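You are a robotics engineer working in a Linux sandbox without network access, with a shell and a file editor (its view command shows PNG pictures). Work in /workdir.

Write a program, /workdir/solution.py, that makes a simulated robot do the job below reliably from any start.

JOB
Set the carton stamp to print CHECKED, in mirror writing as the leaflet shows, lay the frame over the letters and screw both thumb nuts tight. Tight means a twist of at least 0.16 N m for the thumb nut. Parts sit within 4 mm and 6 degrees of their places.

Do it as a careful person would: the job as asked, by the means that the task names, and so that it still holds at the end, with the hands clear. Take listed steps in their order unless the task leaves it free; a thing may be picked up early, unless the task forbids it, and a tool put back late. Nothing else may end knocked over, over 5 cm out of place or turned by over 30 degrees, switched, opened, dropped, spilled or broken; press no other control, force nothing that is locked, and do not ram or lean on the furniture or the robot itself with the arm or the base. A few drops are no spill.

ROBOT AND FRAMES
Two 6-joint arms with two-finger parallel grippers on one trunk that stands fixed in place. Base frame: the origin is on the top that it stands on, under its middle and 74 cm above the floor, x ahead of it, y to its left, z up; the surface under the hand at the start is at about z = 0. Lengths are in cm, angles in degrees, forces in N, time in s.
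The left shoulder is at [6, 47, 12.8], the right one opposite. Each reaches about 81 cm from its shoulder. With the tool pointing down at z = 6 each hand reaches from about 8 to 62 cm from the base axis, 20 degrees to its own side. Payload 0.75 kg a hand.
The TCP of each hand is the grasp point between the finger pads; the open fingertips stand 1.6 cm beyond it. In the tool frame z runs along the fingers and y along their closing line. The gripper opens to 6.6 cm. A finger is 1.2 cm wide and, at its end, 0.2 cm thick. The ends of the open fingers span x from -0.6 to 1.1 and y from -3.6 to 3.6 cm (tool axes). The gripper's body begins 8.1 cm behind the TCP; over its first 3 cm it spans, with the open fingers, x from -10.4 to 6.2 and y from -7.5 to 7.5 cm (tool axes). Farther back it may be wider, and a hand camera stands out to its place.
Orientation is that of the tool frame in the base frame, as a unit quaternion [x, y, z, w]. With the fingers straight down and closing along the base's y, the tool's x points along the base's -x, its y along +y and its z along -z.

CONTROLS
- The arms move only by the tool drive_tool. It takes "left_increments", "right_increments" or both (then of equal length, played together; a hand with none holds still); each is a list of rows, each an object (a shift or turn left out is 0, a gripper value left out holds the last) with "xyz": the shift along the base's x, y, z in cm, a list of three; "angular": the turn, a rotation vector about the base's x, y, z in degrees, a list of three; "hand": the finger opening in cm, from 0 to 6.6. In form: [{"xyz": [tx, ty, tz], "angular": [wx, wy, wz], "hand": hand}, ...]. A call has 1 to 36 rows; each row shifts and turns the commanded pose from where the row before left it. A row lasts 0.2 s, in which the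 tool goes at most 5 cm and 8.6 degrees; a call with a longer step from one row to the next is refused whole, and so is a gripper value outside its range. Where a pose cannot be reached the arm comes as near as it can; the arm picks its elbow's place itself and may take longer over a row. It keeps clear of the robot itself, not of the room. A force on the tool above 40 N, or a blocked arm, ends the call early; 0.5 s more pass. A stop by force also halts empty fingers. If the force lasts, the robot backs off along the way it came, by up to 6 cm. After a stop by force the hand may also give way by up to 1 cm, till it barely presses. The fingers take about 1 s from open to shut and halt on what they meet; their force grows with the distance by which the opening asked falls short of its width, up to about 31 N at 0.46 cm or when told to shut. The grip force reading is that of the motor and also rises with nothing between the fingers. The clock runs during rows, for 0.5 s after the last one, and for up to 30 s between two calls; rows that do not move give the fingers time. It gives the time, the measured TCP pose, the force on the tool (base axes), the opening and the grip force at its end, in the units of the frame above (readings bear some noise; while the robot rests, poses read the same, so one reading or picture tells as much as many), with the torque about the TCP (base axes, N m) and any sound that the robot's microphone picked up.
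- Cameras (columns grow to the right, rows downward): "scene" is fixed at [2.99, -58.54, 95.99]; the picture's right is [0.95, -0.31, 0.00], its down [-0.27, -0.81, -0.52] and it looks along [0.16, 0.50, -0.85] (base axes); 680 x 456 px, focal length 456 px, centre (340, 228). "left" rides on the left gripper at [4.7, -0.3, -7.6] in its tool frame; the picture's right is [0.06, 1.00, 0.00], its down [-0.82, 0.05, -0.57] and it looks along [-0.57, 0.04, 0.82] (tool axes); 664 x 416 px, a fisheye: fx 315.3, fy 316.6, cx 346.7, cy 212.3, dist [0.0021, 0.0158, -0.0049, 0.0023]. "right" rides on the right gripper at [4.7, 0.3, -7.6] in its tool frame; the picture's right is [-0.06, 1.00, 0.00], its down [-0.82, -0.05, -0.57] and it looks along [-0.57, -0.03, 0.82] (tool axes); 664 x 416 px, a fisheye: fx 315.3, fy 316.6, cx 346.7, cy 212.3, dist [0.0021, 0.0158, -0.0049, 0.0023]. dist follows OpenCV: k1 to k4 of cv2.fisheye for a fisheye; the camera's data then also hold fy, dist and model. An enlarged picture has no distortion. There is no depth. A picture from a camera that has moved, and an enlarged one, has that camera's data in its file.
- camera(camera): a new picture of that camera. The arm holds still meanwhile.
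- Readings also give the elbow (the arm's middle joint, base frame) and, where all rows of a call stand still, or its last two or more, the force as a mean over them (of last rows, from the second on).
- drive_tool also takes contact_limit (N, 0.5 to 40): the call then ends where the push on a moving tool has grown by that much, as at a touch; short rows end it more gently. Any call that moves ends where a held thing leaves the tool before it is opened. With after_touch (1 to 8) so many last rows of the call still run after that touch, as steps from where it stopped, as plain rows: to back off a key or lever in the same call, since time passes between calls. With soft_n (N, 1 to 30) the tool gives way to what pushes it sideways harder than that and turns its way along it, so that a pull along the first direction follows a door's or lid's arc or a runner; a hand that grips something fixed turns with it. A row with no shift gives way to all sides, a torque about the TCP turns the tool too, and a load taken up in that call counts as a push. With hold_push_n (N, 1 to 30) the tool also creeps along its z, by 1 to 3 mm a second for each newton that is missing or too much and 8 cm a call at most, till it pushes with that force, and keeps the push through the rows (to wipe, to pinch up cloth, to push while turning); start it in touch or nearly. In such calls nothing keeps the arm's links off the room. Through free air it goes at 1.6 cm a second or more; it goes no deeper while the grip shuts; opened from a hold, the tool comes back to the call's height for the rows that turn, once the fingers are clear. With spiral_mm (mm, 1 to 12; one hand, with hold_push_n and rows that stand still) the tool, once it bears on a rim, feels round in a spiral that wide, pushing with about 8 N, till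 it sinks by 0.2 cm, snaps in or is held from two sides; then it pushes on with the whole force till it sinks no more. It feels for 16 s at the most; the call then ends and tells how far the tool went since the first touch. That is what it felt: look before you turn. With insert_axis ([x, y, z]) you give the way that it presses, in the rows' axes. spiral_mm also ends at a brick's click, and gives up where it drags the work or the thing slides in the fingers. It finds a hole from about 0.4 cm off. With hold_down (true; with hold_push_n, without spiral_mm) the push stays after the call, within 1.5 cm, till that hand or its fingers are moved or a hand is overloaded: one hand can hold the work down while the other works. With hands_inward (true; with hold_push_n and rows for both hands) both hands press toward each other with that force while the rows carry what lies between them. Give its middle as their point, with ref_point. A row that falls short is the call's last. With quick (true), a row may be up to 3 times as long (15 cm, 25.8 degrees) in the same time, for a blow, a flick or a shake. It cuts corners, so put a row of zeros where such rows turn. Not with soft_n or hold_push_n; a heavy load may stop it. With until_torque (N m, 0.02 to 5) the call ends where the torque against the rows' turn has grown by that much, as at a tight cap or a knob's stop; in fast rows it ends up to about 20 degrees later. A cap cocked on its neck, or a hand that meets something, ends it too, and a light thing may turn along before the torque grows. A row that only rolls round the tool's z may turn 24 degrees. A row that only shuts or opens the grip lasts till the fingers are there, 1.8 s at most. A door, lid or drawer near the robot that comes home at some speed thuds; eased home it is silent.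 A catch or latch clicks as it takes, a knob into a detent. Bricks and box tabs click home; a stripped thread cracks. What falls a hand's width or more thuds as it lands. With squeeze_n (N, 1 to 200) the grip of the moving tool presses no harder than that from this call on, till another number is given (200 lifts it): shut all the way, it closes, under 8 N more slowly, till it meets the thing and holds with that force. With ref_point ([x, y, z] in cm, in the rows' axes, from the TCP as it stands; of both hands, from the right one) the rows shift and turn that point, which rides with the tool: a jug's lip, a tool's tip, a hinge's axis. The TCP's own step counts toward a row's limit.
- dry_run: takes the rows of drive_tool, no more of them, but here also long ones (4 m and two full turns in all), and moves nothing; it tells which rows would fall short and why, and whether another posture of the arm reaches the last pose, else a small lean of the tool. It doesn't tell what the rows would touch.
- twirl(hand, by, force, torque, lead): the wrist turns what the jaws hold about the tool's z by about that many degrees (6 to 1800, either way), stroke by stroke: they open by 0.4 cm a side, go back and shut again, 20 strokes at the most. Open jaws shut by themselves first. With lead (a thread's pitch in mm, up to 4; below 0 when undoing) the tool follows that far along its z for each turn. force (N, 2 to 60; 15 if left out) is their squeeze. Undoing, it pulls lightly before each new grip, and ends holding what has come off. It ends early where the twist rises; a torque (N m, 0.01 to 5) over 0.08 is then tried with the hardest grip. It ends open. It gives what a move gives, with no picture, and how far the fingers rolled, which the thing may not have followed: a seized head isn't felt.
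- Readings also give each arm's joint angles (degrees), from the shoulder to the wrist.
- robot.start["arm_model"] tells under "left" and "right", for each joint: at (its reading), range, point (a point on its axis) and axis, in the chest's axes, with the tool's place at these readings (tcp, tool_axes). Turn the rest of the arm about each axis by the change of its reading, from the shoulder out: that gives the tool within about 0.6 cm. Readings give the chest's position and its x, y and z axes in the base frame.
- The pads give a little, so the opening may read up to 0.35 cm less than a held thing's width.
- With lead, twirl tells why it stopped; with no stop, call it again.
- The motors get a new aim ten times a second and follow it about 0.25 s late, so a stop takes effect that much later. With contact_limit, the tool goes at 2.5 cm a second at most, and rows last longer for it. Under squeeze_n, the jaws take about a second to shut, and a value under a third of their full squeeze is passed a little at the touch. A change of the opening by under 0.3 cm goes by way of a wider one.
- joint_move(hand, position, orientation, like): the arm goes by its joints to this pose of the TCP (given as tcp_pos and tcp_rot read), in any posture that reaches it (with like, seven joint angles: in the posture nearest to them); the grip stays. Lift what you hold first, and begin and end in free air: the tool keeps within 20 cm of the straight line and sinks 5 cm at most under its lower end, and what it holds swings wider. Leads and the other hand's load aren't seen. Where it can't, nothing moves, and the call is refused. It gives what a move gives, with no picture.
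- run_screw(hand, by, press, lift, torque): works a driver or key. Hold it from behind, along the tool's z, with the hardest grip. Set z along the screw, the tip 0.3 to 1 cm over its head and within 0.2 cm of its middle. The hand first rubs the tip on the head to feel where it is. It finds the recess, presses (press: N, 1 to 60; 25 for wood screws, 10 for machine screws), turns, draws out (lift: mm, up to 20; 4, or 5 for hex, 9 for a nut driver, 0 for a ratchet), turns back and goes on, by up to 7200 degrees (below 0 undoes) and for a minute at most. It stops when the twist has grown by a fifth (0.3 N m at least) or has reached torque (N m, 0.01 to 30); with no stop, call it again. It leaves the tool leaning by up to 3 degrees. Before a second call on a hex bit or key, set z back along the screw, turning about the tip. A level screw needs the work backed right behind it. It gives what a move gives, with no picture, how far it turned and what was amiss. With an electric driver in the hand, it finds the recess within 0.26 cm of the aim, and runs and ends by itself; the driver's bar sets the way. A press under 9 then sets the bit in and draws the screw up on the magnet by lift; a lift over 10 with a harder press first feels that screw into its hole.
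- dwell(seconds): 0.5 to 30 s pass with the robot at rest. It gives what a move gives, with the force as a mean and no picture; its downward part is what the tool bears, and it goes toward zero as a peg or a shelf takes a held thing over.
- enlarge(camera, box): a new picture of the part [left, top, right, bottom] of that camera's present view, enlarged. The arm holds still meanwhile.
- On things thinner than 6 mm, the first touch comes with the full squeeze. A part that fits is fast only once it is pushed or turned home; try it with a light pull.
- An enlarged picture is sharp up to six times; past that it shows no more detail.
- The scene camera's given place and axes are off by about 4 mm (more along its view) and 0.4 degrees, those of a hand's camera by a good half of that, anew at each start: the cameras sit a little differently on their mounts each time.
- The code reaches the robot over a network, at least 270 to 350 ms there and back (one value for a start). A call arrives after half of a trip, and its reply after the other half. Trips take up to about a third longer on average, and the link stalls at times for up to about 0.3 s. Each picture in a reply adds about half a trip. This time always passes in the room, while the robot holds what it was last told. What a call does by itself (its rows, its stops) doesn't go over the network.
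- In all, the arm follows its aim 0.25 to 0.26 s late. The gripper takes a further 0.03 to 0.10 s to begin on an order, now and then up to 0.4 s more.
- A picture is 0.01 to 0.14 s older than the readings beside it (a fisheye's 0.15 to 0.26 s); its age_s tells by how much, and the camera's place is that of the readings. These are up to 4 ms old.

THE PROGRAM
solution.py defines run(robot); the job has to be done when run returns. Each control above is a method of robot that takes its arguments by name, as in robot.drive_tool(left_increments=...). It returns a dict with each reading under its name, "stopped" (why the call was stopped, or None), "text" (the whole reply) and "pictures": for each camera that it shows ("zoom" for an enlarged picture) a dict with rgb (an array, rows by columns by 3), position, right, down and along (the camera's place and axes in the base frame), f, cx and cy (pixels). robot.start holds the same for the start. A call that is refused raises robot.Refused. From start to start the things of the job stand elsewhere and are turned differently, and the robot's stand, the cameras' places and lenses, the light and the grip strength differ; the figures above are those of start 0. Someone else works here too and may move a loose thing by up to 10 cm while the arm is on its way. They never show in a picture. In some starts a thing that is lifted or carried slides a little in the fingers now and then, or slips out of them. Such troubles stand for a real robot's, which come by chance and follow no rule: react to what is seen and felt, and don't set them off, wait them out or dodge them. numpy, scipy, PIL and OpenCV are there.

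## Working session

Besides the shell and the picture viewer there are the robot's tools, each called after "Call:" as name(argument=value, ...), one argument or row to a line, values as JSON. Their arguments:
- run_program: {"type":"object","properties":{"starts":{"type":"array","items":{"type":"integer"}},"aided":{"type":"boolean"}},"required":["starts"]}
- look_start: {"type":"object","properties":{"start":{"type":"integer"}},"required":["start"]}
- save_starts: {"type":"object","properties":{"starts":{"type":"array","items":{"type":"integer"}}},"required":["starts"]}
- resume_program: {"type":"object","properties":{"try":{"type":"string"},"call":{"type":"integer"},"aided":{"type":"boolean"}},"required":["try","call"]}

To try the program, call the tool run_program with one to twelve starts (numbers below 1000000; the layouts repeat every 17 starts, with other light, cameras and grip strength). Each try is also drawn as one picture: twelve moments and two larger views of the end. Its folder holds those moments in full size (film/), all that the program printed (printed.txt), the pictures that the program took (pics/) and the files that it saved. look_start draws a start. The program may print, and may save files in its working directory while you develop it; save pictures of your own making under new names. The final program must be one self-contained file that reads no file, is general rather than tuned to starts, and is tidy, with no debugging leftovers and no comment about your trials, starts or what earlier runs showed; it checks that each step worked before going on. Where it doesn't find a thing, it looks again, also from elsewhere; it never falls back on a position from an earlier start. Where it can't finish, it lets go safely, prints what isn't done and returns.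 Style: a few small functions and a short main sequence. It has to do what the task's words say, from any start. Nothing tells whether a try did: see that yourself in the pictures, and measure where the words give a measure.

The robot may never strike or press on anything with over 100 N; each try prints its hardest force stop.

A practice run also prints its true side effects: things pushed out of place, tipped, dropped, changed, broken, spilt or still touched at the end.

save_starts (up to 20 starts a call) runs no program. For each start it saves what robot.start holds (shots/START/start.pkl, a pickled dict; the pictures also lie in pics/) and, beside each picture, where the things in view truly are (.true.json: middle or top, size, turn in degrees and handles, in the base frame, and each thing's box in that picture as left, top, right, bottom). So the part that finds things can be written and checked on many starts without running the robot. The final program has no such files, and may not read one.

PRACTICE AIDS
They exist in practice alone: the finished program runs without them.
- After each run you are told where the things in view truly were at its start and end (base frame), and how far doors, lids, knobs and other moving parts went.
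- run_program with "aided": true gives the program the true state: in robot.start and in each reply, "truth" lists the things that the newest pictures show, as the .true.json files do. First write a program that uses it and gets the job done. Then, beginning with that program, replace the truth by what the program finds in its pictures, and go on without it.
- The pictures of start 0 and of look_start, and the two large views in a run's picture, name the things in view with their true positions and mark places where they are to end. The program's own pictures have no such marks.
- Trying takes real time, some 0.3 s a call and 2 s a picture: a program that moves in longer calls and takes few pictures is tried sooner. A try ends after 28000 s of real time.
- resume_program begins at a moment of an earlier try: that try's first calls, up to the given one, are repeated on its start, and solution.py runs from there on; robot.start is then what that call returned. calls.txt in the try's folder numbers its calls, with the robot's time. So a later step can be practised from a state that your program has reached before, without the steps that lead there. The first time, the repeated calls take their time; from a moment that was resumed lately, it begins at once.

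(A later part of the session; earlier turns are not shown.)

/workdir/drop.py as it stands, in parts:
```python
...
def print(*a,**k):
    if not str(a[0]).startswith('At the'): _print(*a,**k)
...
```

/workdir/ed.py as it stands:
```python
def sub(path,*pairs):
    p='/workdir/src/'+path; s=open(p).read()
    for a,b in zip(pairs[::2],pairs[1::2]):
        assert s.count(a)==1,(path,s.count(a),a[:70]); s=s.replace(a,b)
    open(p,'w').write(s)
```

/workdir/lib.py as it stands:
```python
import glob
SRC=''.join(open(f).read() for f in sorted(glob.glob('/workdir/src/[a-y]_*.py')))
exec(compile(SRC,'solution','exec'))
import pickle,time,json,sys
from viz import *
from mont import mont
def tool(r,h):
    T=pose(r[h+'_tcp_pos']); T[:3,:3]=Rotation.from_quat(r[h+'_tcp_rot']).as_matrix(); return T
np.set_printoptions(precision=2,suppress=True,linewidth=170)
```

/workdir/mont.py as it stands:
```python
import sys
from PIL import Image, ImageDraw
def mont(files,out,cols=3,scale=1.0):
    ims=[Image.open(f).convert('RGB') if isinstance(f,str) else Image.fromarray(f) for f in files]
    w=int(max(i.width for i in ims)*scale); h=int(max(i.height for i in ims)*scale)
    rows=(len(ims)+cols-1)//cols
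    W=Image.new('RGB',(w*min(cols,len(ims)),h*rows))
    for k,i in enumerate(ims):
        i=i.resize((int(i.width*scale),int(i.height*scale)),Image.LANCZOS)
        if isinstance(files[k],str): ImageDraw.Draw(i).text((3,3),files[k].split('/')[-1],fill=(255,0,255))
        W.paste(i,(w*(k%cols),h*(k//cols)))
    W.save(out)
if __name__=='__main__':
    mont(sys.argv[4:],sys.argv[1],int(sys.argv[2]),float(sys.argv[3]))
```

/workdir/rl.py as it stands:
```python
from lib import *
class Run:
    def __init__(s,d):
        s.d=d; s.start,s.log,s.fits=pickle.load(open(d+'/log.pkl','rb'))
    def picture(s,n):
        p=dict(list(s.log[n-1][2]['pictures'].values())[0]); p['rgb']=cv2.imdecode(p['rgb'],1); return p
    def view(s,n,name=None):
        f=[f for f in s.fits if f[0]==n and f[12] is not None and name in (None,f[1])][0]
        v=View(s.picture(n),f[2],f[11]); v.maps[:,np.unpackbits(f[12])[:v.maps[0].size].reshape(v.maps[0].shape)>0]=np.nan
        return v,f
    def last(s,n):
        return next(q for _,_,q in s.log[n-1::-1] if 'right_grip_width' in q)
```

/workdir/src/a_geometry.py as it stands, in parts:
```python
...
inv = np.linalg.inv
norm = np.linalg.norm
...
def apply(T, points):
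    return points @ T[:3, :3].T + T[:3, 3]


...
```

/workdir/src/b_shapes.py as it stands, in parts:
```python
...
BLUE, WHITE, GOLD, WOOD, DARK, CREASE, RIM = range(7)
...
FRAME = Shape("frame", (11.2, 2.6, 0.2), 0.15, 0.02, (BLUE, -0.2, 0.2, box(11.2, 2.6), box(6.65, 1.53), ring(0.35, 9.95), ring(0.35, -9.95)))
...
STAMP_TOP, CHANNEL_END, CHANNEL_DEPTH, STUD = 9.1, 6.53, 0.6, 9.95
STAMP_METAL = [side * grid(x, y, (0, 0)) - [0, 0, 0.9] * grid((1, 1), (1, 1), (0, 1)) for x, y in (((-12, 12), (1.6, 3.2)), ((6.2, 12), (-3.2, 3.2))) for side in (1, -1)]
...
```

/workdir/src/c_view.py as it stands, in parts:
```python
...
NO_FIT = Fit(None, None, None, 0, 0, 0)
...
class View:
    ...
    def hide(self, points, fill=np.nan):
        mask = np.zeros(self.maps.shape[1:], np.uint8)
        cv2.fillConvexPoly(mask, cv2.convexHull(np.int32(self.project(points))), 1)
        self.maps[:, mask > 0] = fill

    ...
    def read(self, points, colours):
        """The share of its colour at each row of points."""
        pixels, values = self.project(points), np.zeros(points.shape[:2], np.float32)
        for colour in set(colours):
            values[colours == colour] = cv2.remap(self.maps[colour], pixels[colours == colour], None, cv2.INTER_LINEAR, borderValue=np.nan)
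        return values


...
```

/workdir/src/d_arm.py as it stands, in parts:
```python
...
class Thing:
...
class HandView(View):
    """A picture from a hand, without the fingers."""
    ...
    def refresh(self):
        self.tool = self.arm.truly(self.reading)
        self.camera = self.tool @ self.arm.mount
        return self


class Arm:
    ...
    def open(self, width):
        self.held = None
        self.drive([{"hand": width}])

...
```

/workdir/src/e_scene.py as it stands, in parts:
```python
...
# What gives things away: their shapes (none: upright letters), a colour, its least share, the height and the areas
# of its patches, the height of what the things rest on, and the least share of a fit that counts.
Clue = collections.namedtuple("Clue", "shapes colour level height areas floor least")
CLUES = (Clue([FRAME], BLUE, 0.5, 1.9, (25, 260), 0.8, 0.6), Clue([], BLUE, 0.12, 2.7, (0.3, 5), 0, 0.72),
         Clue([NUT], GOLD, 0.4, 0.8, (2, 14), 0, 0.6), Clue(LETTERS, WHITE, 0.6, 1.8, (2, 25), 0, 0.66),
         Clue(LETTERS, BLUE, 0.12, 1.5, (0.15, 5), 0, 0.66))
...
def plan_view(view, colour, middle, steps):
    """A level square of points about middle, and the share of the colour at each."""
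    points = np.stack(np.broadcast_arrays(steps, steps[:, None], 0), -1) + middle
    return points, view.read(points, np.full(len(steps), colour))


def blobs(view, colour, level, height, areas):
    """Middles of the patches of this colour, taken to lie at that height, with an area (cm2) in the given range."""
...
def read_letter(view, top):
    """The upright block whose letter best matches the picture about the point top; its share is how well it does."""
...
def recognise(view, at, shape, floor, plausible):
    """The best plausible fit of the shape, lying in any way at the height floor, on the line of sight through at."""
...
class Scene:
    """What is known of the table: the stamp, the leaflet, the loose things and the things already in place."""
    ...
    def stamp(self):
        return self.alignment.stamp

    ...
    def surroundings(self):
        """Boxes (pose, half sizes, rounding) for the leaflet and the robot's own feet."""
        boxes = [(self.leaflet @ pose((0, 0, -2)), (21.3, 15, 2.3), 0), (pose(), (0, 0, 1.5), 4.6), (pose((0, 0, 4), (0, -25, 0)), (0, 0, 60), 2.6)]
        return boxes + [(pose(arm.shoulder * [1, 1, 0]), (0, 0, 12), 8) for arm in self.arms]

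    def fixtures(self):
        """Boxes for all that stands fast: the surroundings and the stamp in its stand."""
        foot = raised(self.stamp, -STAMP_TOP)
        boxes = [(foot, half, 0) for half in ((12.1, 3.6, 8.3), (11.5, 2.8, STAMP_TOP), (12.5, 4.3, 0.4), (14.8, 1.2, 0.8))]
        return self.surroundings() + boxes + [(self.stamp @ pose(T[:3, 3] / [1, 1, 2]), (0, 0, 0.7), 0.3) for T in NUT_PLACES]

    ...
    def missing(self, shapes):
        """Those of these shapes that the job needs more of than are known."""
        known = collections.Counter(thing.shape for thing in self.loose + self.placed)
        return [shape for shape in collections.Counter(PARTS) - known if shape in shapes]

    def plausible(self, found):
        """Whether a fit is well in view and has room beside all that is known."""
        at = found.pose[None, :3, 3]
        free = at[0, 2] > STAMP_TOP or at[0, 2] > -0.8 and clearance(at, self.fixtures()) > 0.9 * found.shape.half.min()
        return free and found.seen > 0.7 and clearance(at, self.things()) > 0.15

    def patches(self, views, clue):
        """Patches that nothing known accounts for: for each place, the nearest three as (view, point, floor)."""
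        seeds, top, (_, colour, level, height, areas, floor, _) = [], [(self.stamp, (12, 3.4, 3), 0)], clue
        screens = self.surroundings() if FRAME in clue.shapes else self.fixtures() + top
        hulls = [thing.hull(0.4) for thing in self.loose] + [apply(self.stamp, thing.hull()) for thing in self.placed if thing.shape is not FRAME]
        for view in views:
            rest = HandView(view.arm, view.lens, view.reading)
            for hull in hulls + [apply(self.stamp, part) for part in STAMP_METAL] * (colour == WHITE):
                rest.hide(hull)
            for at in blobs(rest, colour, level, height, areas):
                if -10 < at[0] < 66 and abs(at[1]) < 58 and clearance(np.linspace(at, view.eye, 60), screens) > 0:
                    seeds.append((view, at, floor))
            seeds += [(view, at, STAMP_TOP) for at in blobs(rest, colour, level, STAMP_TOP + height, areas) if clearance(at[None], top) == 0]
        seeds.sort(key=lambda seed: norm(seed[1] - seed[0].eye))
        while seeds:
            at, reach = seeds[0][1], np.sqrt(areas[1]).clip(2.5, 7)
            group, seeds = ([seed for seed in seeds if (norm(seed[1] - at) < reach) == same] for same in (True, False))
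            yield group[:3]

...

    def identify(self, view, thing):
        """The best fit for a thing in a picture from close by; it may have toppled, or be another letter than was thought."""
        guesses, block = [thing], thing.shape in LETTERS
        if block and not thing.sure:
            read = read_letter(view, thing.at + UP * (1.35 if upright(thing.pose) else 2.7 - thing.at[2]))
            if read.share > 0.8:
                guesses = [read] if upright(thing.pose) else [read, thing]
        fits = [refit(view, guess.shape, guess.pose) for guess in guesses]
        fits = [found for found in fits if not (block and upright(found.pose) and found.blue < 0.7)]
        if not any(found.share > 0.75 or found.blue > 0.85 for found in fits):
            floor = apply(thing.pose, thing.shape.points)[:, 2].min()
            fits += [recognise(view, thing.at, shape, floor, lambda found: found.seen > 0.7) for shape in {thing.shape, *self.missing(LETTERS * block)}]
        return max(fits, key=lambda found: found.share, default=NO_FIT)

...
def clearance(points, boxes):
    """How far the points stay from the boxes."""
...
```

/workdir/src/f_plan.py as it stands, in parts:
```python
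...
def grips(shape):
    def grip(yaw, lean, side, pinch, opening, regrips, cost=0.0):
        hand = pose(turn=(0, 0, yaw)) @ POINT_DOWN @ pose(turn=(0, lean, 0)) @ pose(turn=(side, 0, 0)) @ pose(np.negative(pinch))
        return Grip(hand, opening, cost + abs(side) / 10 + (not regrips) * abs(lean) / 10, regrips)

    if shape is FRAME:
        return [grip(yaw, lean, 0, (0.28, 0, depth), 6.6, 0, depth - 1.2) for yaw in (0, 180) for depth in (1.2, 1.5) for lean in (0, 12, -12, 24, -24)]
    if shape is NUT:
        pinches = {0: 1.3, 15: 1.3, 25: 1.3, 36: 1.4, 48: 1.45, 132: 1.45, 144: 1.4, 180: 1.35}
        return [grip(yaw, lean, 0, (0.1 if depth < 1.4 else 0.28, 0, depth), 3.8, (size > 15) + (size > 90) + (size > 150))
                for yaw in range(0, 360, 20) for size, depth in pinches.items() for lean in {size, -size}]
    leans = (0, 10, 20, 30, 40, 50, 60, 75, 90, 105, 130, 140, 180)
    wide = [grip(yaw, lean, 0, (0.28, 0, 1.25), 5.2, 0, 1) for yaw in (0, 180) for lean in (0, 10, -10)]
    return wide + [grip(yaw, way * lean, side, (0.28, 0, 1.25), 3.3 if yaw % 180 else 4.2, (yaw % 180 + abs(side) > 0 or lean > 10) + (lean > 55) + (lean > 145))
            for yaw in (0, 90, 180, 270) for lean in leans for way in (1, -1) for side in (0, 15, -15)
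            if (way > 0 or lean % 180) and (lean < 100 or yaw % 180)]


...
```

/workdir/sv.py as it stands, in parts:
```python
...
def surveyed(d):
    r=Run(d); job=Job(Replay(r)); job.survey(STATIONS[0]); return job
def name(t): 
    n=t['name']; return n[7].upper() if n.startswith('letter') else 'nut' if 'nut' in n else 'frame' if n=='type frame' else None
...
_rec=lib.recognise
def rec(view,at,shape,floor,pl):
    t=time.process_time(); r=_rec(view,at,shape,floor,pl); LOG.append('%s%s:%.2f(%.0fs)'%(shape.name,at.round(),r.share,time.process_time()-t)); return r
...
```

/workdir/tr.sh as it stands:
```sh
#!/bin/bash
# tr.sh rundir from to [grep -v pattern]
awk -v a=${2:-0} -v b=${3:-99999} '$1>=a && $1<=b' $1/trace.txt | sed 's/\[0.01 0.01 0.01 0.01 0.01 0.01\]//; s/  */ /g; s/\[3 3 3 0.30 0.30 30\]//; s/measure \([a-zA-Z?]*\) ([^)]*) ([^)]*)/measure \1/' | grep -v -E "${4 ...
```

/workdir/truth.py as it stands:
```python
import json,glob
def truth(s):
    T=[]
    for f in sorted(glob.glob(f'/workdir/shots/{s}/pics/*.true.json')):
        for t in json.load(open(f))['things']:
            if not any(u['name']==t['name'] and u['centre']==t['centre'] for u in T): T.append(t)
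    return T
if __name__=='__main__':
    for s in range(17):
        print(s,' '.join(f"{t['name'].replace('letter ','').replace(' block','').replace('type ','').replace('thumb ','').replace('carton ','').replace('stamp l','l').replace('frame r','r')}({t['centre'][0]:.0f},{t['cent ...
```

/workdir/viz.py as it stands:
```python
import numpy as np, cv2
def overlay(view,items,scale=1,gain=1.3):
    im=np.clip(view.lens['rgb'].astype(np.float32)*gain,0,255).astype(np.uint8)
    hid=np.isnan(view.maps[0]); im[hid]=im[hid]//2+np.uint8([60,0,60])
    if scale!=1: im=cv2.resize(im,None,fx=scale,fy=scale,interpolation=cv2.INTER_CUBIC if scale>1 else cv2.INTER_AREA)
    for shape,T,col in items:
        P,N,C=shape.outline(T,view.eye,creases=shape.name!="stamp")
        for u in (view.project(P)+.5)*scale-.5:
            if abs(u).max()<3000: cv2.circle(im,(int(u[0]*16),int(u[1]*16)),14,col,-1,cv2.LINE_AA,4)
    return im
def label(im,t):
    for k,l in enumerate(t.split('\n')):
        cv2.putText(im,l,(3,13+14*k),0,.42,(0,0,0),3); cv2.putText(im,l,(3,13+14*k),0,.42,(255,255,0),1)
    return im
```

```bash
cd /workdir && cat > t37.py <<'F'
from sv import *
import lib
lib.Scene.scan=lambda s,v:None
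for d in sys.argv[1:]:
    try: job=surveyed(d)
    except FileNotFoundError: continue
    s=int(d.split('start')[1])%17; T=[t for t in truth(s) if name(t)=='nut']; out=[]; st=0
    def level(v,c,z,half):
        pts,sh=plan_view(v,GOLD,np.r_[c[:2],z],np.arange(-half,half,0.1)); sh=np.nan_to_num(sh)
        if half>5: sh=sh*(abs(apply(inv(job.stamp),pts))[...,:2]<(12,3.4)).all(-1)
        return np.sort(sh.ravel())[-200]
    for t in T: out.append(np.sort([level(v.refresh(),t['centre'],0.8,3) for v in job.views])[::-1][:3])
    print(d[5:],*out,'stamp',np.sort([level(v,job.stamp[:3,3],9.9,12) for v in job.views])[::-1][:3],flush=True)
F
(python3 t37.py runs/014* runs/019* runs/021_start2 > o1.txt & python3 t37.py runs/016* runs/018* runs/020* > o2.txt; wait; cat o1.txt o2.txt)
```

```text
014_start17 [1. 1. 1.] [1. 1. 1.] stamp [0. 0. 0.]
014_start19 [1.   0.98 0.91] [1. 1. 1.] stamp [0. 0. 0.]
014_start21 [1. 1. 1.] [0.96 0.95 0.78] stamp [0. 0. 0.]
014_start23 [1. 1. 1.] [1. 1. 1.] stamp [0. 0. 0.]
014_start26 [1. 1. 1.] [1. 1. 1.] stamp [0.01 0.01 0.  ]
014_start29 [1. 1. 1.] [1. 1. 1.] stamp [0.09 0.   0.  ]
014_start31 [1.   1.   0.92] [1. 1. 1.] stamp [0.01 0.   0.  ]
019_start30 [1. 1. 1.] [1. 1. 1.] stamp [0.05 0.   0.  ]
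019_start34 [1. 1. 1.] [1. 1. 1.] stamp [0. 0. 0.]
019_start35 [1.   1.   0.99] [1. 1. 1.] stamp [0.08 0.   0.  ]
019_start36 [1.   1.   0.91] [1. 1. 1.] stamp [0. 0. 0.]
019_start38 [1. 1. 1.] [1.   0.97 0.95] stamp [0. 0. 0.]
019_start40 [1. 1. 1.] [1. 1. 1.] stamp [0.02 0.   0.  ]
019_start43 [1. 1. 1.] [1. 1. 1.] stamp [0. 0. 0.]
019_start44 [1.   1.   0.87] [1. 1. 1.] stamp [0. 0. 0.]
021_start2 [1.   0.98 0.96] [1. 1. 1.] stamp [0. 0. 0.]
016_start20 [1.  1.  0.6] [0.32 0.   0.  ] stamp [0. 0. 0.]
016_start22 [1. 1. 1.] [1.   1.   0.93] stamp [0. 0. 0.]
016_start24 [1.   0.86 0.7 ] [1.   0.98 0.96] stamp [0. 0. 0.]
016_start25 [1.   1.   0.88] [1. 1. 1.] stamp [0.01 0.   0.  ]
016_start27 [1.   1.   0.76] [1. 1. 1.] stamp [0. 0. 0.]
016_start28 [1. 1. 1.] [1. 1. 1.] stamp [0.04 0.   0.  ]
016_start30 [1. 1. 1.] [1. 1. 1.] stamp [0.05 0.   0.  ]
016_start32 [1.   1.   0.92] [1. 1. 1.] stamp [0. 0. 0.]
018_start20 [1.   1.   0.61] [0.52 0.   0.  ] stamp [0. 0. 0.]
018_start24 [1.   0.82 0.74] [1.   0.99 0.98] stamp [0. 0. 0.]
018_start27 [1.   1.   0.78] [1. 1. 1.] stamp [0. 0. 0.]
018_start28 [1. 1. 1.] [1. 1. 1.] stamp [0.05 0.   0.  ]
018_start30 [1. 1. 1.] [1. 1. 1.] stamp [0.05 0.   0.  ]
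018_start32 [1.   1.   0.92] [1. 1. 1.] stamp [0. 0. 0.]
020_start36 [1.   1.   0.94] [1. 1. 1.] stamp [0. 0. 0.]
020_start43 [1. 1. 1.] [1. 1. 1.] stamp [0. 0. 0.]
```

```bash
cd /workdir && python3 - <<'F'
import re
s=open('src/e_scene.py').read()
a=s.index('    def patches('); b=s.index('    def identify(')
s=s[:a]+'''    def patches(self, views, clue, floor):
        """Patches of things on that floor that nothing known accounts for: for each place, the nearest three as (view, point)."""
        top, seeds = [(self.stamp, (12, 3.4, 3), 0)], []
        screens = self.surroundings() if FRAME in clue.shapes else self.fixtures() + top
        hulls = [thing.hull(0.4) for thing in self.loose] + [apply(self.stamp, part) for part in STAMP_METAL if clue.colour == WHITE]
        hulls += [apply(self.stamp, thing.hull()) for thing in self.placed if thing.shape is not FRAME]
        for view in views:
            rest = HandView(view.arm, view.lens, view.reading)
            for hull in hulls:
                rest.hide(hull)
            for at in blobs(rest, clue.colour, clue.level, floor + clue.height, clue.areas):
                on_table = -10 < at[0] < 66 and abs(at[1]) < 58 and clearance(np.linspace(at, view.eye, 60), screens) > 0
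                if clearance(at[None], top) == 0 if floor else on_table:
                    seeds.append((view, at))
        seeds.sort(key=lambda seed: norm(seed[1] - seed[0].eye))
        while seeds:
            at, reach = seeds[0][1], np.sqrt(clue.areas[1]).clip(2.5, 7)
            group, seeds = ([seed for seed in seeds if (norm(seed[1] - at) < reach) == same] for same in (True, False))
            yield group[:3]

    def scan(self, views):
        """Add the loose things, on the table or on the stamp, that these pictures show and that are not yet known."""
        views = [view.refresh() for view in views]
        for clue, floor in itertools.product(CLUES, (0, STAMP_TOP)):
            for group in self.patches(views, clue, floor):
                best = NO_FIT
                for (view, at), shape in itertools.product(group, self.missing(clue.shapes) if clue.shapes else [None]):
                    if best.share < 0.85:
                        found = recognise(view, at, shape, floor + clue.lift, self.plausible) if shape else read_letter(view, at)
                        best = found if found.share > best.share and self.plausible(found) else best
                if best.share > clue.least:
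                    self.loose.append(Thing(best.shape, best.pose))

'''+s[b:]
open('src/e_scene.py','w').write(s)
F
cat > e.py <<'F'
from ed import sub
sub('e_scene.py','the height of what the things rest on, and','how far the things usually lie above their floor, and','areas floor least','areas lift least',
'(25, 260), 0.8, 0.6)','(25, 260), 0.8, 0.7)','(2, 14), 0, 0.6)','(2, 14), 0, 0.66)')
sub('f_plan.py','''        return [grip(yaw, lean, 0, (0.28, 0, depth), 6.6, 0, depth - 1.2) for yaw in (0, 180) for depth in (1.2, 1.5) for lean in (0, 12, -12, 24, -24)]
''','''        return [grip(yaw, lean, 0, (0.28 + along, 0, depth), 6.6, 0, depth - 1.2 + abs(along)) for yaw in (0, 180) for depth in (1.2, 1.5)
                for lean, along in [(lean, 0) for lean in (0, 12, -12, 24, -24)] + [(0, along) for along in (2, -2, 4, -4, 6, -6)]]
''')
F
python3 e.py; sed -i 's/^def rec(view,at,shape,floor,pl)/def rec(view,at,shape,floor,pl)/' sv.py; python3 build.py drop.py; (python3 sv.py runs/021_start2 runs/019_start3[046] > o1.txt & python3 sv.py runs/016_start25 runs/019_start4* > o2.txt; wait; cat o1.txt o2.txt | cut -c1-300)
```

```text
1456 lines
021_start2 2 43s  | frame[ 38. -34.   2.]:0.52(12s) frame[ 39. -34.   2.]:0.92(0s) nut[38. -6.  1.]:0.95(0s) nut[ 11. -18.   1.]:0.95(0s)
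019_start30 13 30s  | frame[ 31. -31.   2.]:0.93(0s) nut[29. -7.  1.]:0.94(0s) nut[ 21. -38.   1.]:0.94(0s)
019_start34 0 34s  | frame[ 39. -35.   2.]:0.45(9s) frame[ 37. -36.   2.]:0.95(0s) nut[ 41. -18.   1.]:0.95(0s) nut[ 21. -45.   1.]:0.85(0s)
019_start36 2 29s  | frame[ 41. -40.   2.]:0.97(0s) nut[ 11. -18.   1.]:0.90(0s) nut[38. -6.  1.]:0.94(0s)
016_start25 8 65s  | frame[ 28. -39.   2.]:0.94(1s) nut[ 16. -11.   1.]:0.95(0s) nut[ 33. -10.   1.]:0.95(0s) E[19. -3.  2.]:0.70(12s) E[19. -3.  2.]:0.70(11s) E[21.  0.  2.]:-0.08(10s)
019_start40 6 32s  | frame[ 41. -45.   2.]:0.94(1s) nut[ 39. -24.   1.]:0.84(0s) nut[ 40. -24.   1.]:0.93(0s) nut[ 21. -19.   1.]:0.81(0s) nut[ 21. -19.   1.]:0.95(0s)
019_start43 9 30s  | frame[ 42. -31.   2.]:0.94(0s) nut[ 22. -28.   1.]:0.82(0s) nut[ 22. -28.   1.]:0.87(0s) nut[ 23. -37.   1.]:0.77(0s) nut[ 23. -38.   1.]:0.76(0s) nut[ 23. -37.   1.]:0.80(0s)
019_start44 10 26s  | frame[ 27. -40.   2.]:0.95(0s) nut[ 16. -12.   1.]:0.89(0s) nut[ 23. -21.   1.]:0.89(0s)
```

Call:
run_program(
  starts=[2,6,10,12],
  aided=true,
)

```text
start 2: the program ran to its end; ended at 659 s after 482 calls; force stops 0; side effects: none; picture: runs/022_start2/film.png
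truly, at the start (base frame, cm): letter d block middle [11.4, 27.9, 1.3], turned -92.0 degrees; letter e block middle [36.8, 24.8, 1.7], turned 25.0 degrees; letter k block middle [40.6, -0.3, 1.3], turned 70.0 degrees; letter c block middle [45.5, 27.6, 1.3], turned 174.0 degrees; letter e block middle [15.7, -2.1, 1.3], turned -72.0 degrees; letter h block middle [22.5, 16.8, 1.3], turned 12.0 degrees; letter c block middle [37.1, 16.1, 1.7], turned 95.0 degrees; type frame middle [40.9, -39.4, 1.6], turned -72.0 degrees; thumb nut middle [10.9, -18.3, 0.6], turned 169.0 degrees; thumb nut middle [38.6, -5.7, 0.6], turned -78.0 degrees; carton stamp middle [30.0, -10.0, 5.8], turned -90.0 degrees; type tray middle [33.6, 19.1, 0.5], turned -91.0 degrees; letter a block middle [36.8, 11.2, 1.7], turned -93.0 degrees; stamp leaflet middle [62.5, -8.3, 13.3], turned -99.0 degrees; frame rest middle [40.9, -39.4, 0.7], turned -72.0 degrees
truly, at the end (base frame, cm): letter d block middle [11.4, 27.9, 1.3], turned -92.0 degrees; letter e block middle [36.8, 24.8, 1.7], turned 25.0 degrees; letter k block middle [40.6, -0.3, 1.3], turned 70.0 degrees; letter c block middle [45.5, 27.6, 1.3], turned 174.0 degrees; letter e block middle [15.7, -2.1, 1.3], turned -72.0 degrees; letter h block middle [22.5, 16.8, 1.3], turned 12.0 degrees; letter c block middle [37.1, 16.1, 1.7], turned 95.0 degrees; type frame middle [29.9, -9.9, 9.3], turned 90.0 degrees; thumb nut middle [10.9, -18.3, 0.6], turned 169.0 degrees; thumb nut middle [38.6, -5.7, 0.6], turned -78.0 degrees; frame rest middle [41.7, -39.0, 0.7], turned -73.0 degrees; type tray middle [33.6, 19.1, 0.5], turned -91.0 degrees; carton stamp middle [29.9, -10.0, 5.8], turned -90.0 degrees; letter a block middle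 [36.8, 11.2, 1.7], turned -93.0 degrees
frame False; calls 479 pics 91 sim 658 real 870 cpu 124 troubles 5

start 6: the program ran to its end; ended at 590 s after 269 calls; force stops 0; side effects: none; picture: runs/022_start6/film.png
truly, at the start (base frame, cm): letter d block middle [17.5, 2.6, 1.3], turned -86.0 degrees; letter e block middle [44.9, -6.1, 1.3], turned -93.0 degrees; letter k block middle [30.6, 28.2, 1.7], turned -77.0 degrees; letter c block middle [49.0, 9.2, 1.3], turned -53.0 degrees; letter e block middle [39.1, -6.2, 1.3], turned -49.0 degrees; letter h block middle [22.2, 22.8, 1.3], turned 118.0 degrees; letter c block middle [41.3, -16.5, 1.3], turned -25.0 degrees; type frame middle [39.4, -46.7, 1.6], turned -127.0 degrees; thumb nut middle [20.7, -18.5, 0.6], turned 72.0 degrees; thumb nut middle [39.4, -23.4, 0.6], turned -89.0 degrees; carton stamp middle [30.0, -15.0, 5.8], turned -90.0 degrees; letter a block middle [35.3, 10.2, 1.7], turned -91.0 degrees; type tray middle [31.8, 18.0, 0.5], turned -89.0 degrees; stamp leaflet middle [61.3, -16.8, 13.3], turned -95.0 degrees; frame rest middle [39.4, -46.7, 0.7], turned -127.0 degrees
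truly, at the end (base frame, cm): letter d block middle [17.5, 2.6, 1.3], turned -86.0 degrees; letter e block middle [46.3, -5.8, 1.3], turned -127.0 degrees; letter k block middle [30.6, 28.2, 1.7], turned -77.0 degrees; letter c block middle [49.0, 9.2, 1.3], turned -53.0 degrees; letter e block middle [43.5, -7.1, 1.3], turned 30.0 degrees; letter h block middle [22.2, 22.8, 1.3], turned 118.0 degrees; letter c block middle [41.3, -16.5, 1.3], turned -25.0 degrees; type frame middle [37.0, -14.2, 0.5], turned 86.0 degrees; thumb nut middle [20.7, -18.5, 0.6], turned 72.0 degrees; thumb nut middle [40.3, -23.4, 0.6], turned -87.0 degrees; frame rest middle [39.4, -46.7, 0.7], turned -127.0 degrees; carton stamp middle [30.0, -15.0, 5.8], turned -90.0 degrees; type tray middle [31.8, 18.0, 0.5], turned -89.0 degrees; letter a block middle [35.3, 10.2, 1.7], turned -91.0 degrees
frame False; calls 269 pics 102 sim 590 real 731 cpu 157 troubles 8

start 10: the program ran to its end; ended at 1723 s after 880 calls; force stops 0; side effects: none; picture: runs/022_start10/film.png
truly, at the start (base frame, cm): letter d block middle [15.1, 21.1, 1.3], turned 79.0 degrees; letter e block middle [38.5, -10.6, 1.3], turned -116.0 degrees; letter k block middle [30.9, 36.6, 1.3], turned 144.0 degrees; letter c block middle [47.4, 21.3, 1.3], turned 5.0 degrees; letter e block middle [20.8, 16.5, 1.3], turned -19.0 degrees; letter h block middle [40.0, 3.5, 1.3], turned 29.0 degrees; letter c block middle [17.9, -5.3, 1.3], turned 48.0 degrees; type frame middle [26.6, -39.8, 1.6], turned -94.0 degrees; thumb nut middle [15.0, -11.7, 0.6], turned 25.0 degrees; thumb nut middle [22.2, -20.6, 0.6], turned 88.0 degrees; frame rest middle [26.6, -39.8, 0.7], turned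 -94.0 degrees; type tray middle [33.0, 19.5, 0.5], turned -90.0 degrees; letter a block middle [36.3, 11.7, 1.7], turned -92.0 degrees; carton stamp middle [30.0, -10.0, 5.8], turned -90.0 degrees
truly, at the end (base frame, cm): letter d block middle [15.1, 21.1, 1.3], turned 79.0 degrees; letter e block middle [38.5, -10.6, 1.3], turned -116.0 degrees; letter k block middle [30.9, 36.6, 1.3], turned 144.0 degrees; letter c block middle [47.4, 21.3, 1.3], turned 5.0 degrees; letter e block middle [20.8, 16.5, 1.3], turned -19.0 degrees; letter h block middle [40.0, 3.5, 1.3], turned 29.0 degrees; letter c block middle [17.9, -5.3, 1.3], turned 48.0 degrees; type frame middle [30.0, -9.9, 9.3], turned 90.0 degrees; thumb nut middle [30.0, -19.9, 10.1], turned 63.0 degrees; thumb nut middle [30.0, -0.1, 10.1], turned 161.0 degrees; frame rest middle [26.6, -39.8, 0.7], turned -94.0 degrees; type tray middle [33.0, 19.5, 0.5], turned -90.0 degrees; carton stamp middle [30.0, -10.0, 5.8], turned -90.0 degrees; letter a block middle [36.3, 11.7, 1.7], turned -92.0 degrees
frame True; nut True; nut True; calls 880 pics 117 sim 1723 real 2007 cpu 289 troubles 5

start 12: the program ran to its end; ended at 1778 s after 885 calls; force stops 0; side effects: none; picture: runs/022_start12/film.png
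truly, at the start (base frame, cm): letter d block middle [44.4, -8.2, 1.3], turned -176.0 degrees; letter e block middle [21.0, 36.4, 1.3], turned 69.0 degrees; letter k block middle [53.1, 16.2, 1.3], turned -107.0 degrees; letter c block middle [49.6, 29.9, 1.3], turned -27.0 degrees; letter e block middle [13.7, 25.4, 1.3], turned -34.0 degrees; letter h block middle [9.0, 12.3, 1.3], turned -125.0 degrees; letter c block middle [48.9, -2.4, 1.3], turned 128.0 degrees; type frame middle [39.3, -35.3, 1.6], turned -96.0 degrees; thumb nut middle [30.8, -30.0, 0.6], turned 36.0 degrees; thumb nut middle [50.3, -38.2, 0.6], turned -5.0 degrees; carton stamp middle [30.0, -10.0, 5.8], turned -90.0 degrees; letter a block middle [36.3, 11.7, 1.7], turned -92.0 degrees; type tray middle [33.0, 19.5, 0.5], turned -90.0 degrees; frame rest middle [39.3, -35.3, 0.7], turned -96.0 degrees; stamp leaflet middle [63.8, -8.7, 13.3], turned -93.0 degrees
truly, at the end (base frame, cm): letter d block middle [44.4, -8.2, 1.3], turned -176.0 degrees; letter e block middle [21.0, 36.4, 1.3], turned 69.0 degrees; letter k block middle [53.1, 16.5, 1.3], turned -106.0 degrees; letter c block middle [49.6, 29.9, 1.3], turned -27.0 degrees; letter e block middle [13.7, 25.4, 1.3], turned -34.0 degrees; letter h block middle [9.0, 12.3, 1.3], turned -125.0 degrees; letter c block middle [48.9, -2.4, 1.3], turned 128.0 degrees; type frame middle [30.0, -10.0, 9.3], turned -91.0 degrees; thumb nut middle [30.0, 0.0, 10.1], turned -119.0 degrees; thumb nut middle [30.0, -19.9, 10.1], turned 73.0 degrees; frame rest middle [39.3, -35.3, 0.7], turned -96.0 degrees; type tray middle [33.0, 19.5, 0.5], turned -90.0 degrees; carton stamp middle [30.0, -10.0, 5.8], turned -90.0 degrees; letter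 a block middle [36.3, 11.7, 1.7], turned -92.0 degrees
frame True; nut True; nut True; calls 885 pics 125 sim 1778 real 2009 cpu 302 troubles 8
```

```bash
cd /workdir; for s in 2 6; do echo == $s; ./tr.sh runs/022_start$s 28 9999 "measure|move|read_letter|sink|observe|reaches|> find|recover|> approach|> lay" 200 | sed 's/<bound method.*>> //; s/<function.*> //'; done
```

```text
== 2
 33 71.4 inspect right frame(40.13 -40.46 1.42 y106.8 t1.3) = None #33
 34 71.4 < approach = Pick(0.00 right hand(0.28 0.00 1.20 y180.0 t180.0) True) 
 38 76.8 inspect right frame(40.55 -39.08 1.40 y107.8 t0.0) = None #38
 41 82.8 close right = None w 5.10
 47 96.0 close right = None w 0.00
 47 96.0 INJECT frame (29.78 -10.39 19.19 y89.3 t175.6)
 47 96.0 ! lay_frame injected slip
 54 108.3 recognise [ 32.1 -11.25 1.9 ] frame 0.80 = frame(30.22 -12.09 9.84 y102.3 t19.4) sh0.89 bl0.97 seen0.94 #52
 54 108.3 DROPPED frame[30.7, -12.1, 10.1] y102.0 t18 | FOUND frame(30.22 -12.09 9.84 y102.3 t19.4)
 54 108.3 < find = frame(30.22 -12.09 9.84 y102.3 t19.4) 
 59 133.3 inspect right frame(30.22 -12.09 9.84 y102.3 t19.4) = None #59
 63 137.6 inspect right frame(30.17 -11.98 9.95 y101.6 t18.6) = None #63
 64 137.6 < approach = Pick(3.13 right hand(-0.28 0.00 1.50 y-0.0 t180.0) True) 
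 68 142.5 inspect right frame(30.17 -12.07 9.84 y101.4 t18.3) = None #68
 70 147.2 close right = None w 5.12
 76 157.6 close right = None w 0.00
 76 157.6 INJECT frame (29.88 -10.92 18.66 y-148.5 t170.0)
 76 157.6 ! lay_frame injected slip
 83 167.7 recognise [28.99 -9.55 1.9 ] frame 0.80 = frame(29.99 -11.78 10.25 y10.0 t42.1) sh0.63 bl0.71 seen0.98 #83
 83 167.7 recognise [ 34.89 -10.33 1.9 ] frame 0.80 = frame(29.47 -11.45 9.12 y8.3 t10.8) sh0.85 bl0.93 seen0.83 #81
 83 167.7 DROPPED frame[30.0, -11.5, 9.3] y-172.0 t0 | FOUND frame(29.47 -11.45 9.12 y8.3 t10.8)
 83 167.7 < find = frame(29.47 -11.45 9.12 y8.3 t10.8) 
 88 203.7 inspect right frame(29.47 -11.45 9.12 y8.3 t10.8) = None #88
 89 203.7 < approach = Pick(6.07 right hand(6.28 0.00 1.20 y180.0 t180.0) True) 
 94 210.1 inspect right frame(29.84 -11.22 8.99 y7.9 t10.4) = None #94
 97 215.9 close right = None w 5.01
 279 407.3 ! lay_frame the frame does not go into its place
 279 407.3 > set_down right (0.00 0.00 0.20 y0.0 t0.0)
 286 421.3 press right 2 14 = None tool (38.55 -32.95 3.32 y-71.0 t165.2) F [-1.6, -2.0, 1.0] | 
 288 424.2 < set_down = None 
 288 424.2 < find = frame(40.34 -39.18 1.38 y107.9 t0.1) 
 294 431.5 inspect right frame(40.34 -39.18 1.38 y107.9 t0.1) = None #294
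 295 431.5 < approach = Pick(0.00 right hand(0.28 0.00 1.20 y180.0 t180.0) True) 
 297 434.6 inspect right frame(40.70 -38.70 1.26 y108.1 t0.0) = None #297
 304 444.8 close right = None w 5.11
 379 528.0 ! lay_frame the stamp is not seen where it should be
 379 528.0 > set_down right (0.00 0.00 0.20 y0.0 t0.0)
 385 546.0 press right 2 14 = None tool (40.51 -38.62 2.85 y-72.0 t176.6) F [0.2, -0.3, 0.7] | 
 387 548.6 < set_down = None 
 387 548.6 < find = frame(40.63 -38.97 1.38 y107.9 t0.1) 
 391 552.5 inspect right frame(40.63 -38.97 1.38 y107.9 t0.1) = None #391
 392 552.5 < approach = Pick(0.00 right hand(0.28 0.00 1.20 y180.0 t180.0) True) 
 395 556.9 inspect right frame(40.54 -38.77 1.45 y108.0 t0.0) = None #395
 401 565.7 close right = None w 5.10
 477 651.6 ! check the stamp is not seen where it should be
 477 651.6 ! lay_frame the stamp is not seen where it should be
== 6
 33 69.1 inspect right frame(40.05 -46.67 1.04 y53.4 t1.3) = None #33
 34 69.1 < approach = Pick(0.30 right hand(0.28 0.00 1.50 y180.0 t180.0) True) 
 39 75.1 inspect right frame(39.70 -46.27 1.49 y52.0 t0.0) = None #39
 42 80.9 close right = None w 5.10
 51 97.1 close right = None w 0.02
 51 97.1 INJECT frame (30.24 -15.44 14.41 y90.9 t179.8)
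 51 97.1 ! lay_frame injected slip
 58 108.6 recognise [ 36.32 -13.88 1.9 ] frame 0.80 = frame(37.03 -13.86 0.60 y86.1 t0.6) sh0.90 bl0.90 seen0.79 #58
 58 108.6 DROPPED frame[37.0, -14.2, 0.5] y86.0 t5 | FOUND frame(37.03 -13.86 0.60 y86.1 t0.6)
 58 108.6 < find = frame(37.03 -13.86 0.60 y86.1 t0.6) 
 58 108.6 ! approach the frame is out of reach
 58 108.6 ! lay_frame the frame is out of reach
 65 123.8 DROPPED frame[37.0, -14.2, 0.5] y86.0 t5 | FOUND
 92 174.3 recognise [ 35.63 -12.05 1.9 ] frame 0.80 = frame(37.00 -14.04 0.90 y87.1 t1.2) sh0.85 bl0.85 seen0.80 #78
 92 174.3 survey [[8 6 60] [28 4 90] [40 14 120] [44 36 0] [27 38 0] [9 26 150]] = True A(35.67 9.69 1.46 y-91.8 t1.1) E(39.55 -6.19 1.25 y-47.3 t1.3) D(17.74 2.22 1.22 y-86.4 t0.4) C(41.49 -16.60 1.1
 92 174.3 < find = frame(37.00 -14.04 0.90 y87.1 t1.2) 
 92 174.3 ! approach the frame is out of reach
 92 174.3 ! lay_frame the frame is out of reach
 99 201.4 DROPPED frame[37.0, -14.2, 0.5] y86.0 t5 | FOUND
 127 253.7 recognise [ 36.33 -13.27 1.9 ] frame 0.80 = frame(36.92 -13.89 0.77 y87.1 t1.9) sh0.82 bl0.82 seen0.84 #113
 127 253.7 recognise [ 35.32 -11.54 1.9 ] frame 0.80 = frame(37.04 -14.67 0.45 y86.8 t1.9) sh0.88 bl0.88 seen1.00 #127
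 127 253.7 survey [[8 6 60] [28 4 90] [40 14 120] [44 36 0] [27 38 0] [9 26 150]] = True A(35.67 9.69 1.46 y-91.8 t1.1) E(39.55 -6.19 1.25 y-47.3 t1.3) D(17.74 2.22 1.22 y-86.4 t0.4) C(41.49 -16.60 1.
 127 253.7 < find = frame(37.04 -14.67 0.45 y86.8 t1.9) 
 127 253.7 ! approach the frame is out of reach
 127 253.7 ! lay_frame the frame is out of reach
 134 279.8 DROPPED frame[37.0, -14.2, 0.5] y86.0 t5 | FOUND
 162 331.2 recognise [ 35.53 -11.81 1.9 ] frame 0.80 = frame(36.94 -14.01 0.87 y87.0 t1.1) sh0.82 bl0.82 seen0.80 #148
 162 331.2 recognise [ 35.32 -11.7 1.9 ] frame 0.80 = frame(37.03 -14.67 0.36 y86.6 t2.0) sh0.86 bl0.86 seen1.00 #162
 162 331.2 survey [[8 6 60] [28 4 90] [40 14 120] [44 36 0] [27 38 0] [9 26 150]] = True A(35.67 9.69 1.46 y-91.8 t1.1) E(39.55 -6.19 1.25 y-47.3 t1.3) D(17.74 2.22 1.22 y-86.4 t0.4) C(41.49 -16.60 1.
 162 331.2 < find = frame(37.03 -14.67 0.36 y86.6 t2.0) 
 162 331.2 ! approach the frame is out of reach
 162 331.2 ! lay_frame the frame is out of reach
 169 356.2 DROPPED frame[37.0, -14.2, 0.5] y86.0 t5 | FOUND
 197 408.1 recognise [ 35.52 -12.11 1.9 ] frame 0.80 = frame(36.96 -13.97 0.80 y87.0 t1.6) sh0.86 bl0.86 seen0.81 #183
 197 408.1 survey [[8 6 60] [28 4 90] [40 14 120] [44 36 0] [27 38 0] [9 26 150]] = True A(35.67 9.69 1.46 y-91.8 t1.1) E(39.55 -6.19 1.25 y-47.3 t1.3) D(17.74 2.22 1.22 y-86.4 t0.4) C(41.49 -16.60 1.
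 197 408.1 < find = frame(36.96 -13.97 0.80 y87.0 t1.6) 
 197 408.1 ! approach the frame is out of reach
 197 408.1 ! lay_frame the frame is out of reach
 204 429.8 DROPPED frame[37.0, -14.2, 0.5] y86.0 t5 | FOUND
 232 481.4 recognise [ 36.26 -13.06 1.9 ] frame 0.80 = frame(36.88 -14.02 0.80 y87.1 t1.8) sh0.83 bl0.83 seen0.83 #218
 232 481.4 recognise [ 35.5 -10.86 1.9 ] frame 0.80 = frame(37.12 -14.69 0.36 y86.8 t2.1) sh0.86 bl0.86 seen1.00 #232
 232 481.4 survey [[8 6 60] [28 4 90] [40 14 120] [44 36 0] [27 38 0] [9 26 150]] = True A(35.67 9.69 1.46 y-91.8 t1.1) E(39.55 -6.19 1.25 y-47.3 t1.3) D(17.74 2.22 1.22 y-86.4 t0.4) C(41.49 -16.60 1.
 232 481.4 < find = frame(37.12 -14.69 0.36 y86.8 t2.1) 
 232 481.4 ! approach the frame is out of reach
 232 481.4 ! lay_frame the frame is out of reach
 239 511.7 DROPPED frame[37.0, -14.2, 0.5] y86.0 t5 | FOUND
 267 563.8 recognise [ 36.25 -13.13 1.9 ] frame 0.80 = frame(36.94 -13.94 0.74 y86.9 t1.7) sh0.83 bl0.83 seen0.83 #253
 267 563.8 recognise [ 35.42 -11.63 1.9 ] frame 0.80 = frame(37.04 -14.70 0.41 y86.7 t2.0) sh0.85 bl0.85 seen1.00 #267
 267 563.8 survey [[8 6 60] [28 4 90] [40 14 120] [44 36 0] [27 38 0] [9 26 150]] = True A(35.67 9.69 1.46 y-91.8 t1.1) E(39.55 -6.19 1.25 y-47.3 t1.3) D(17.74 2.22 1.22 y-86.4 t0.4) C(41.49 -16.60 1.
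 267 563.8 < find = frame(37.04 -14.70 0.41 y86.7 t2.0) 
 267 563.8 ! approach the frame is out of reach
 267 563.8 ! lay_frame the frame is out of reach
```

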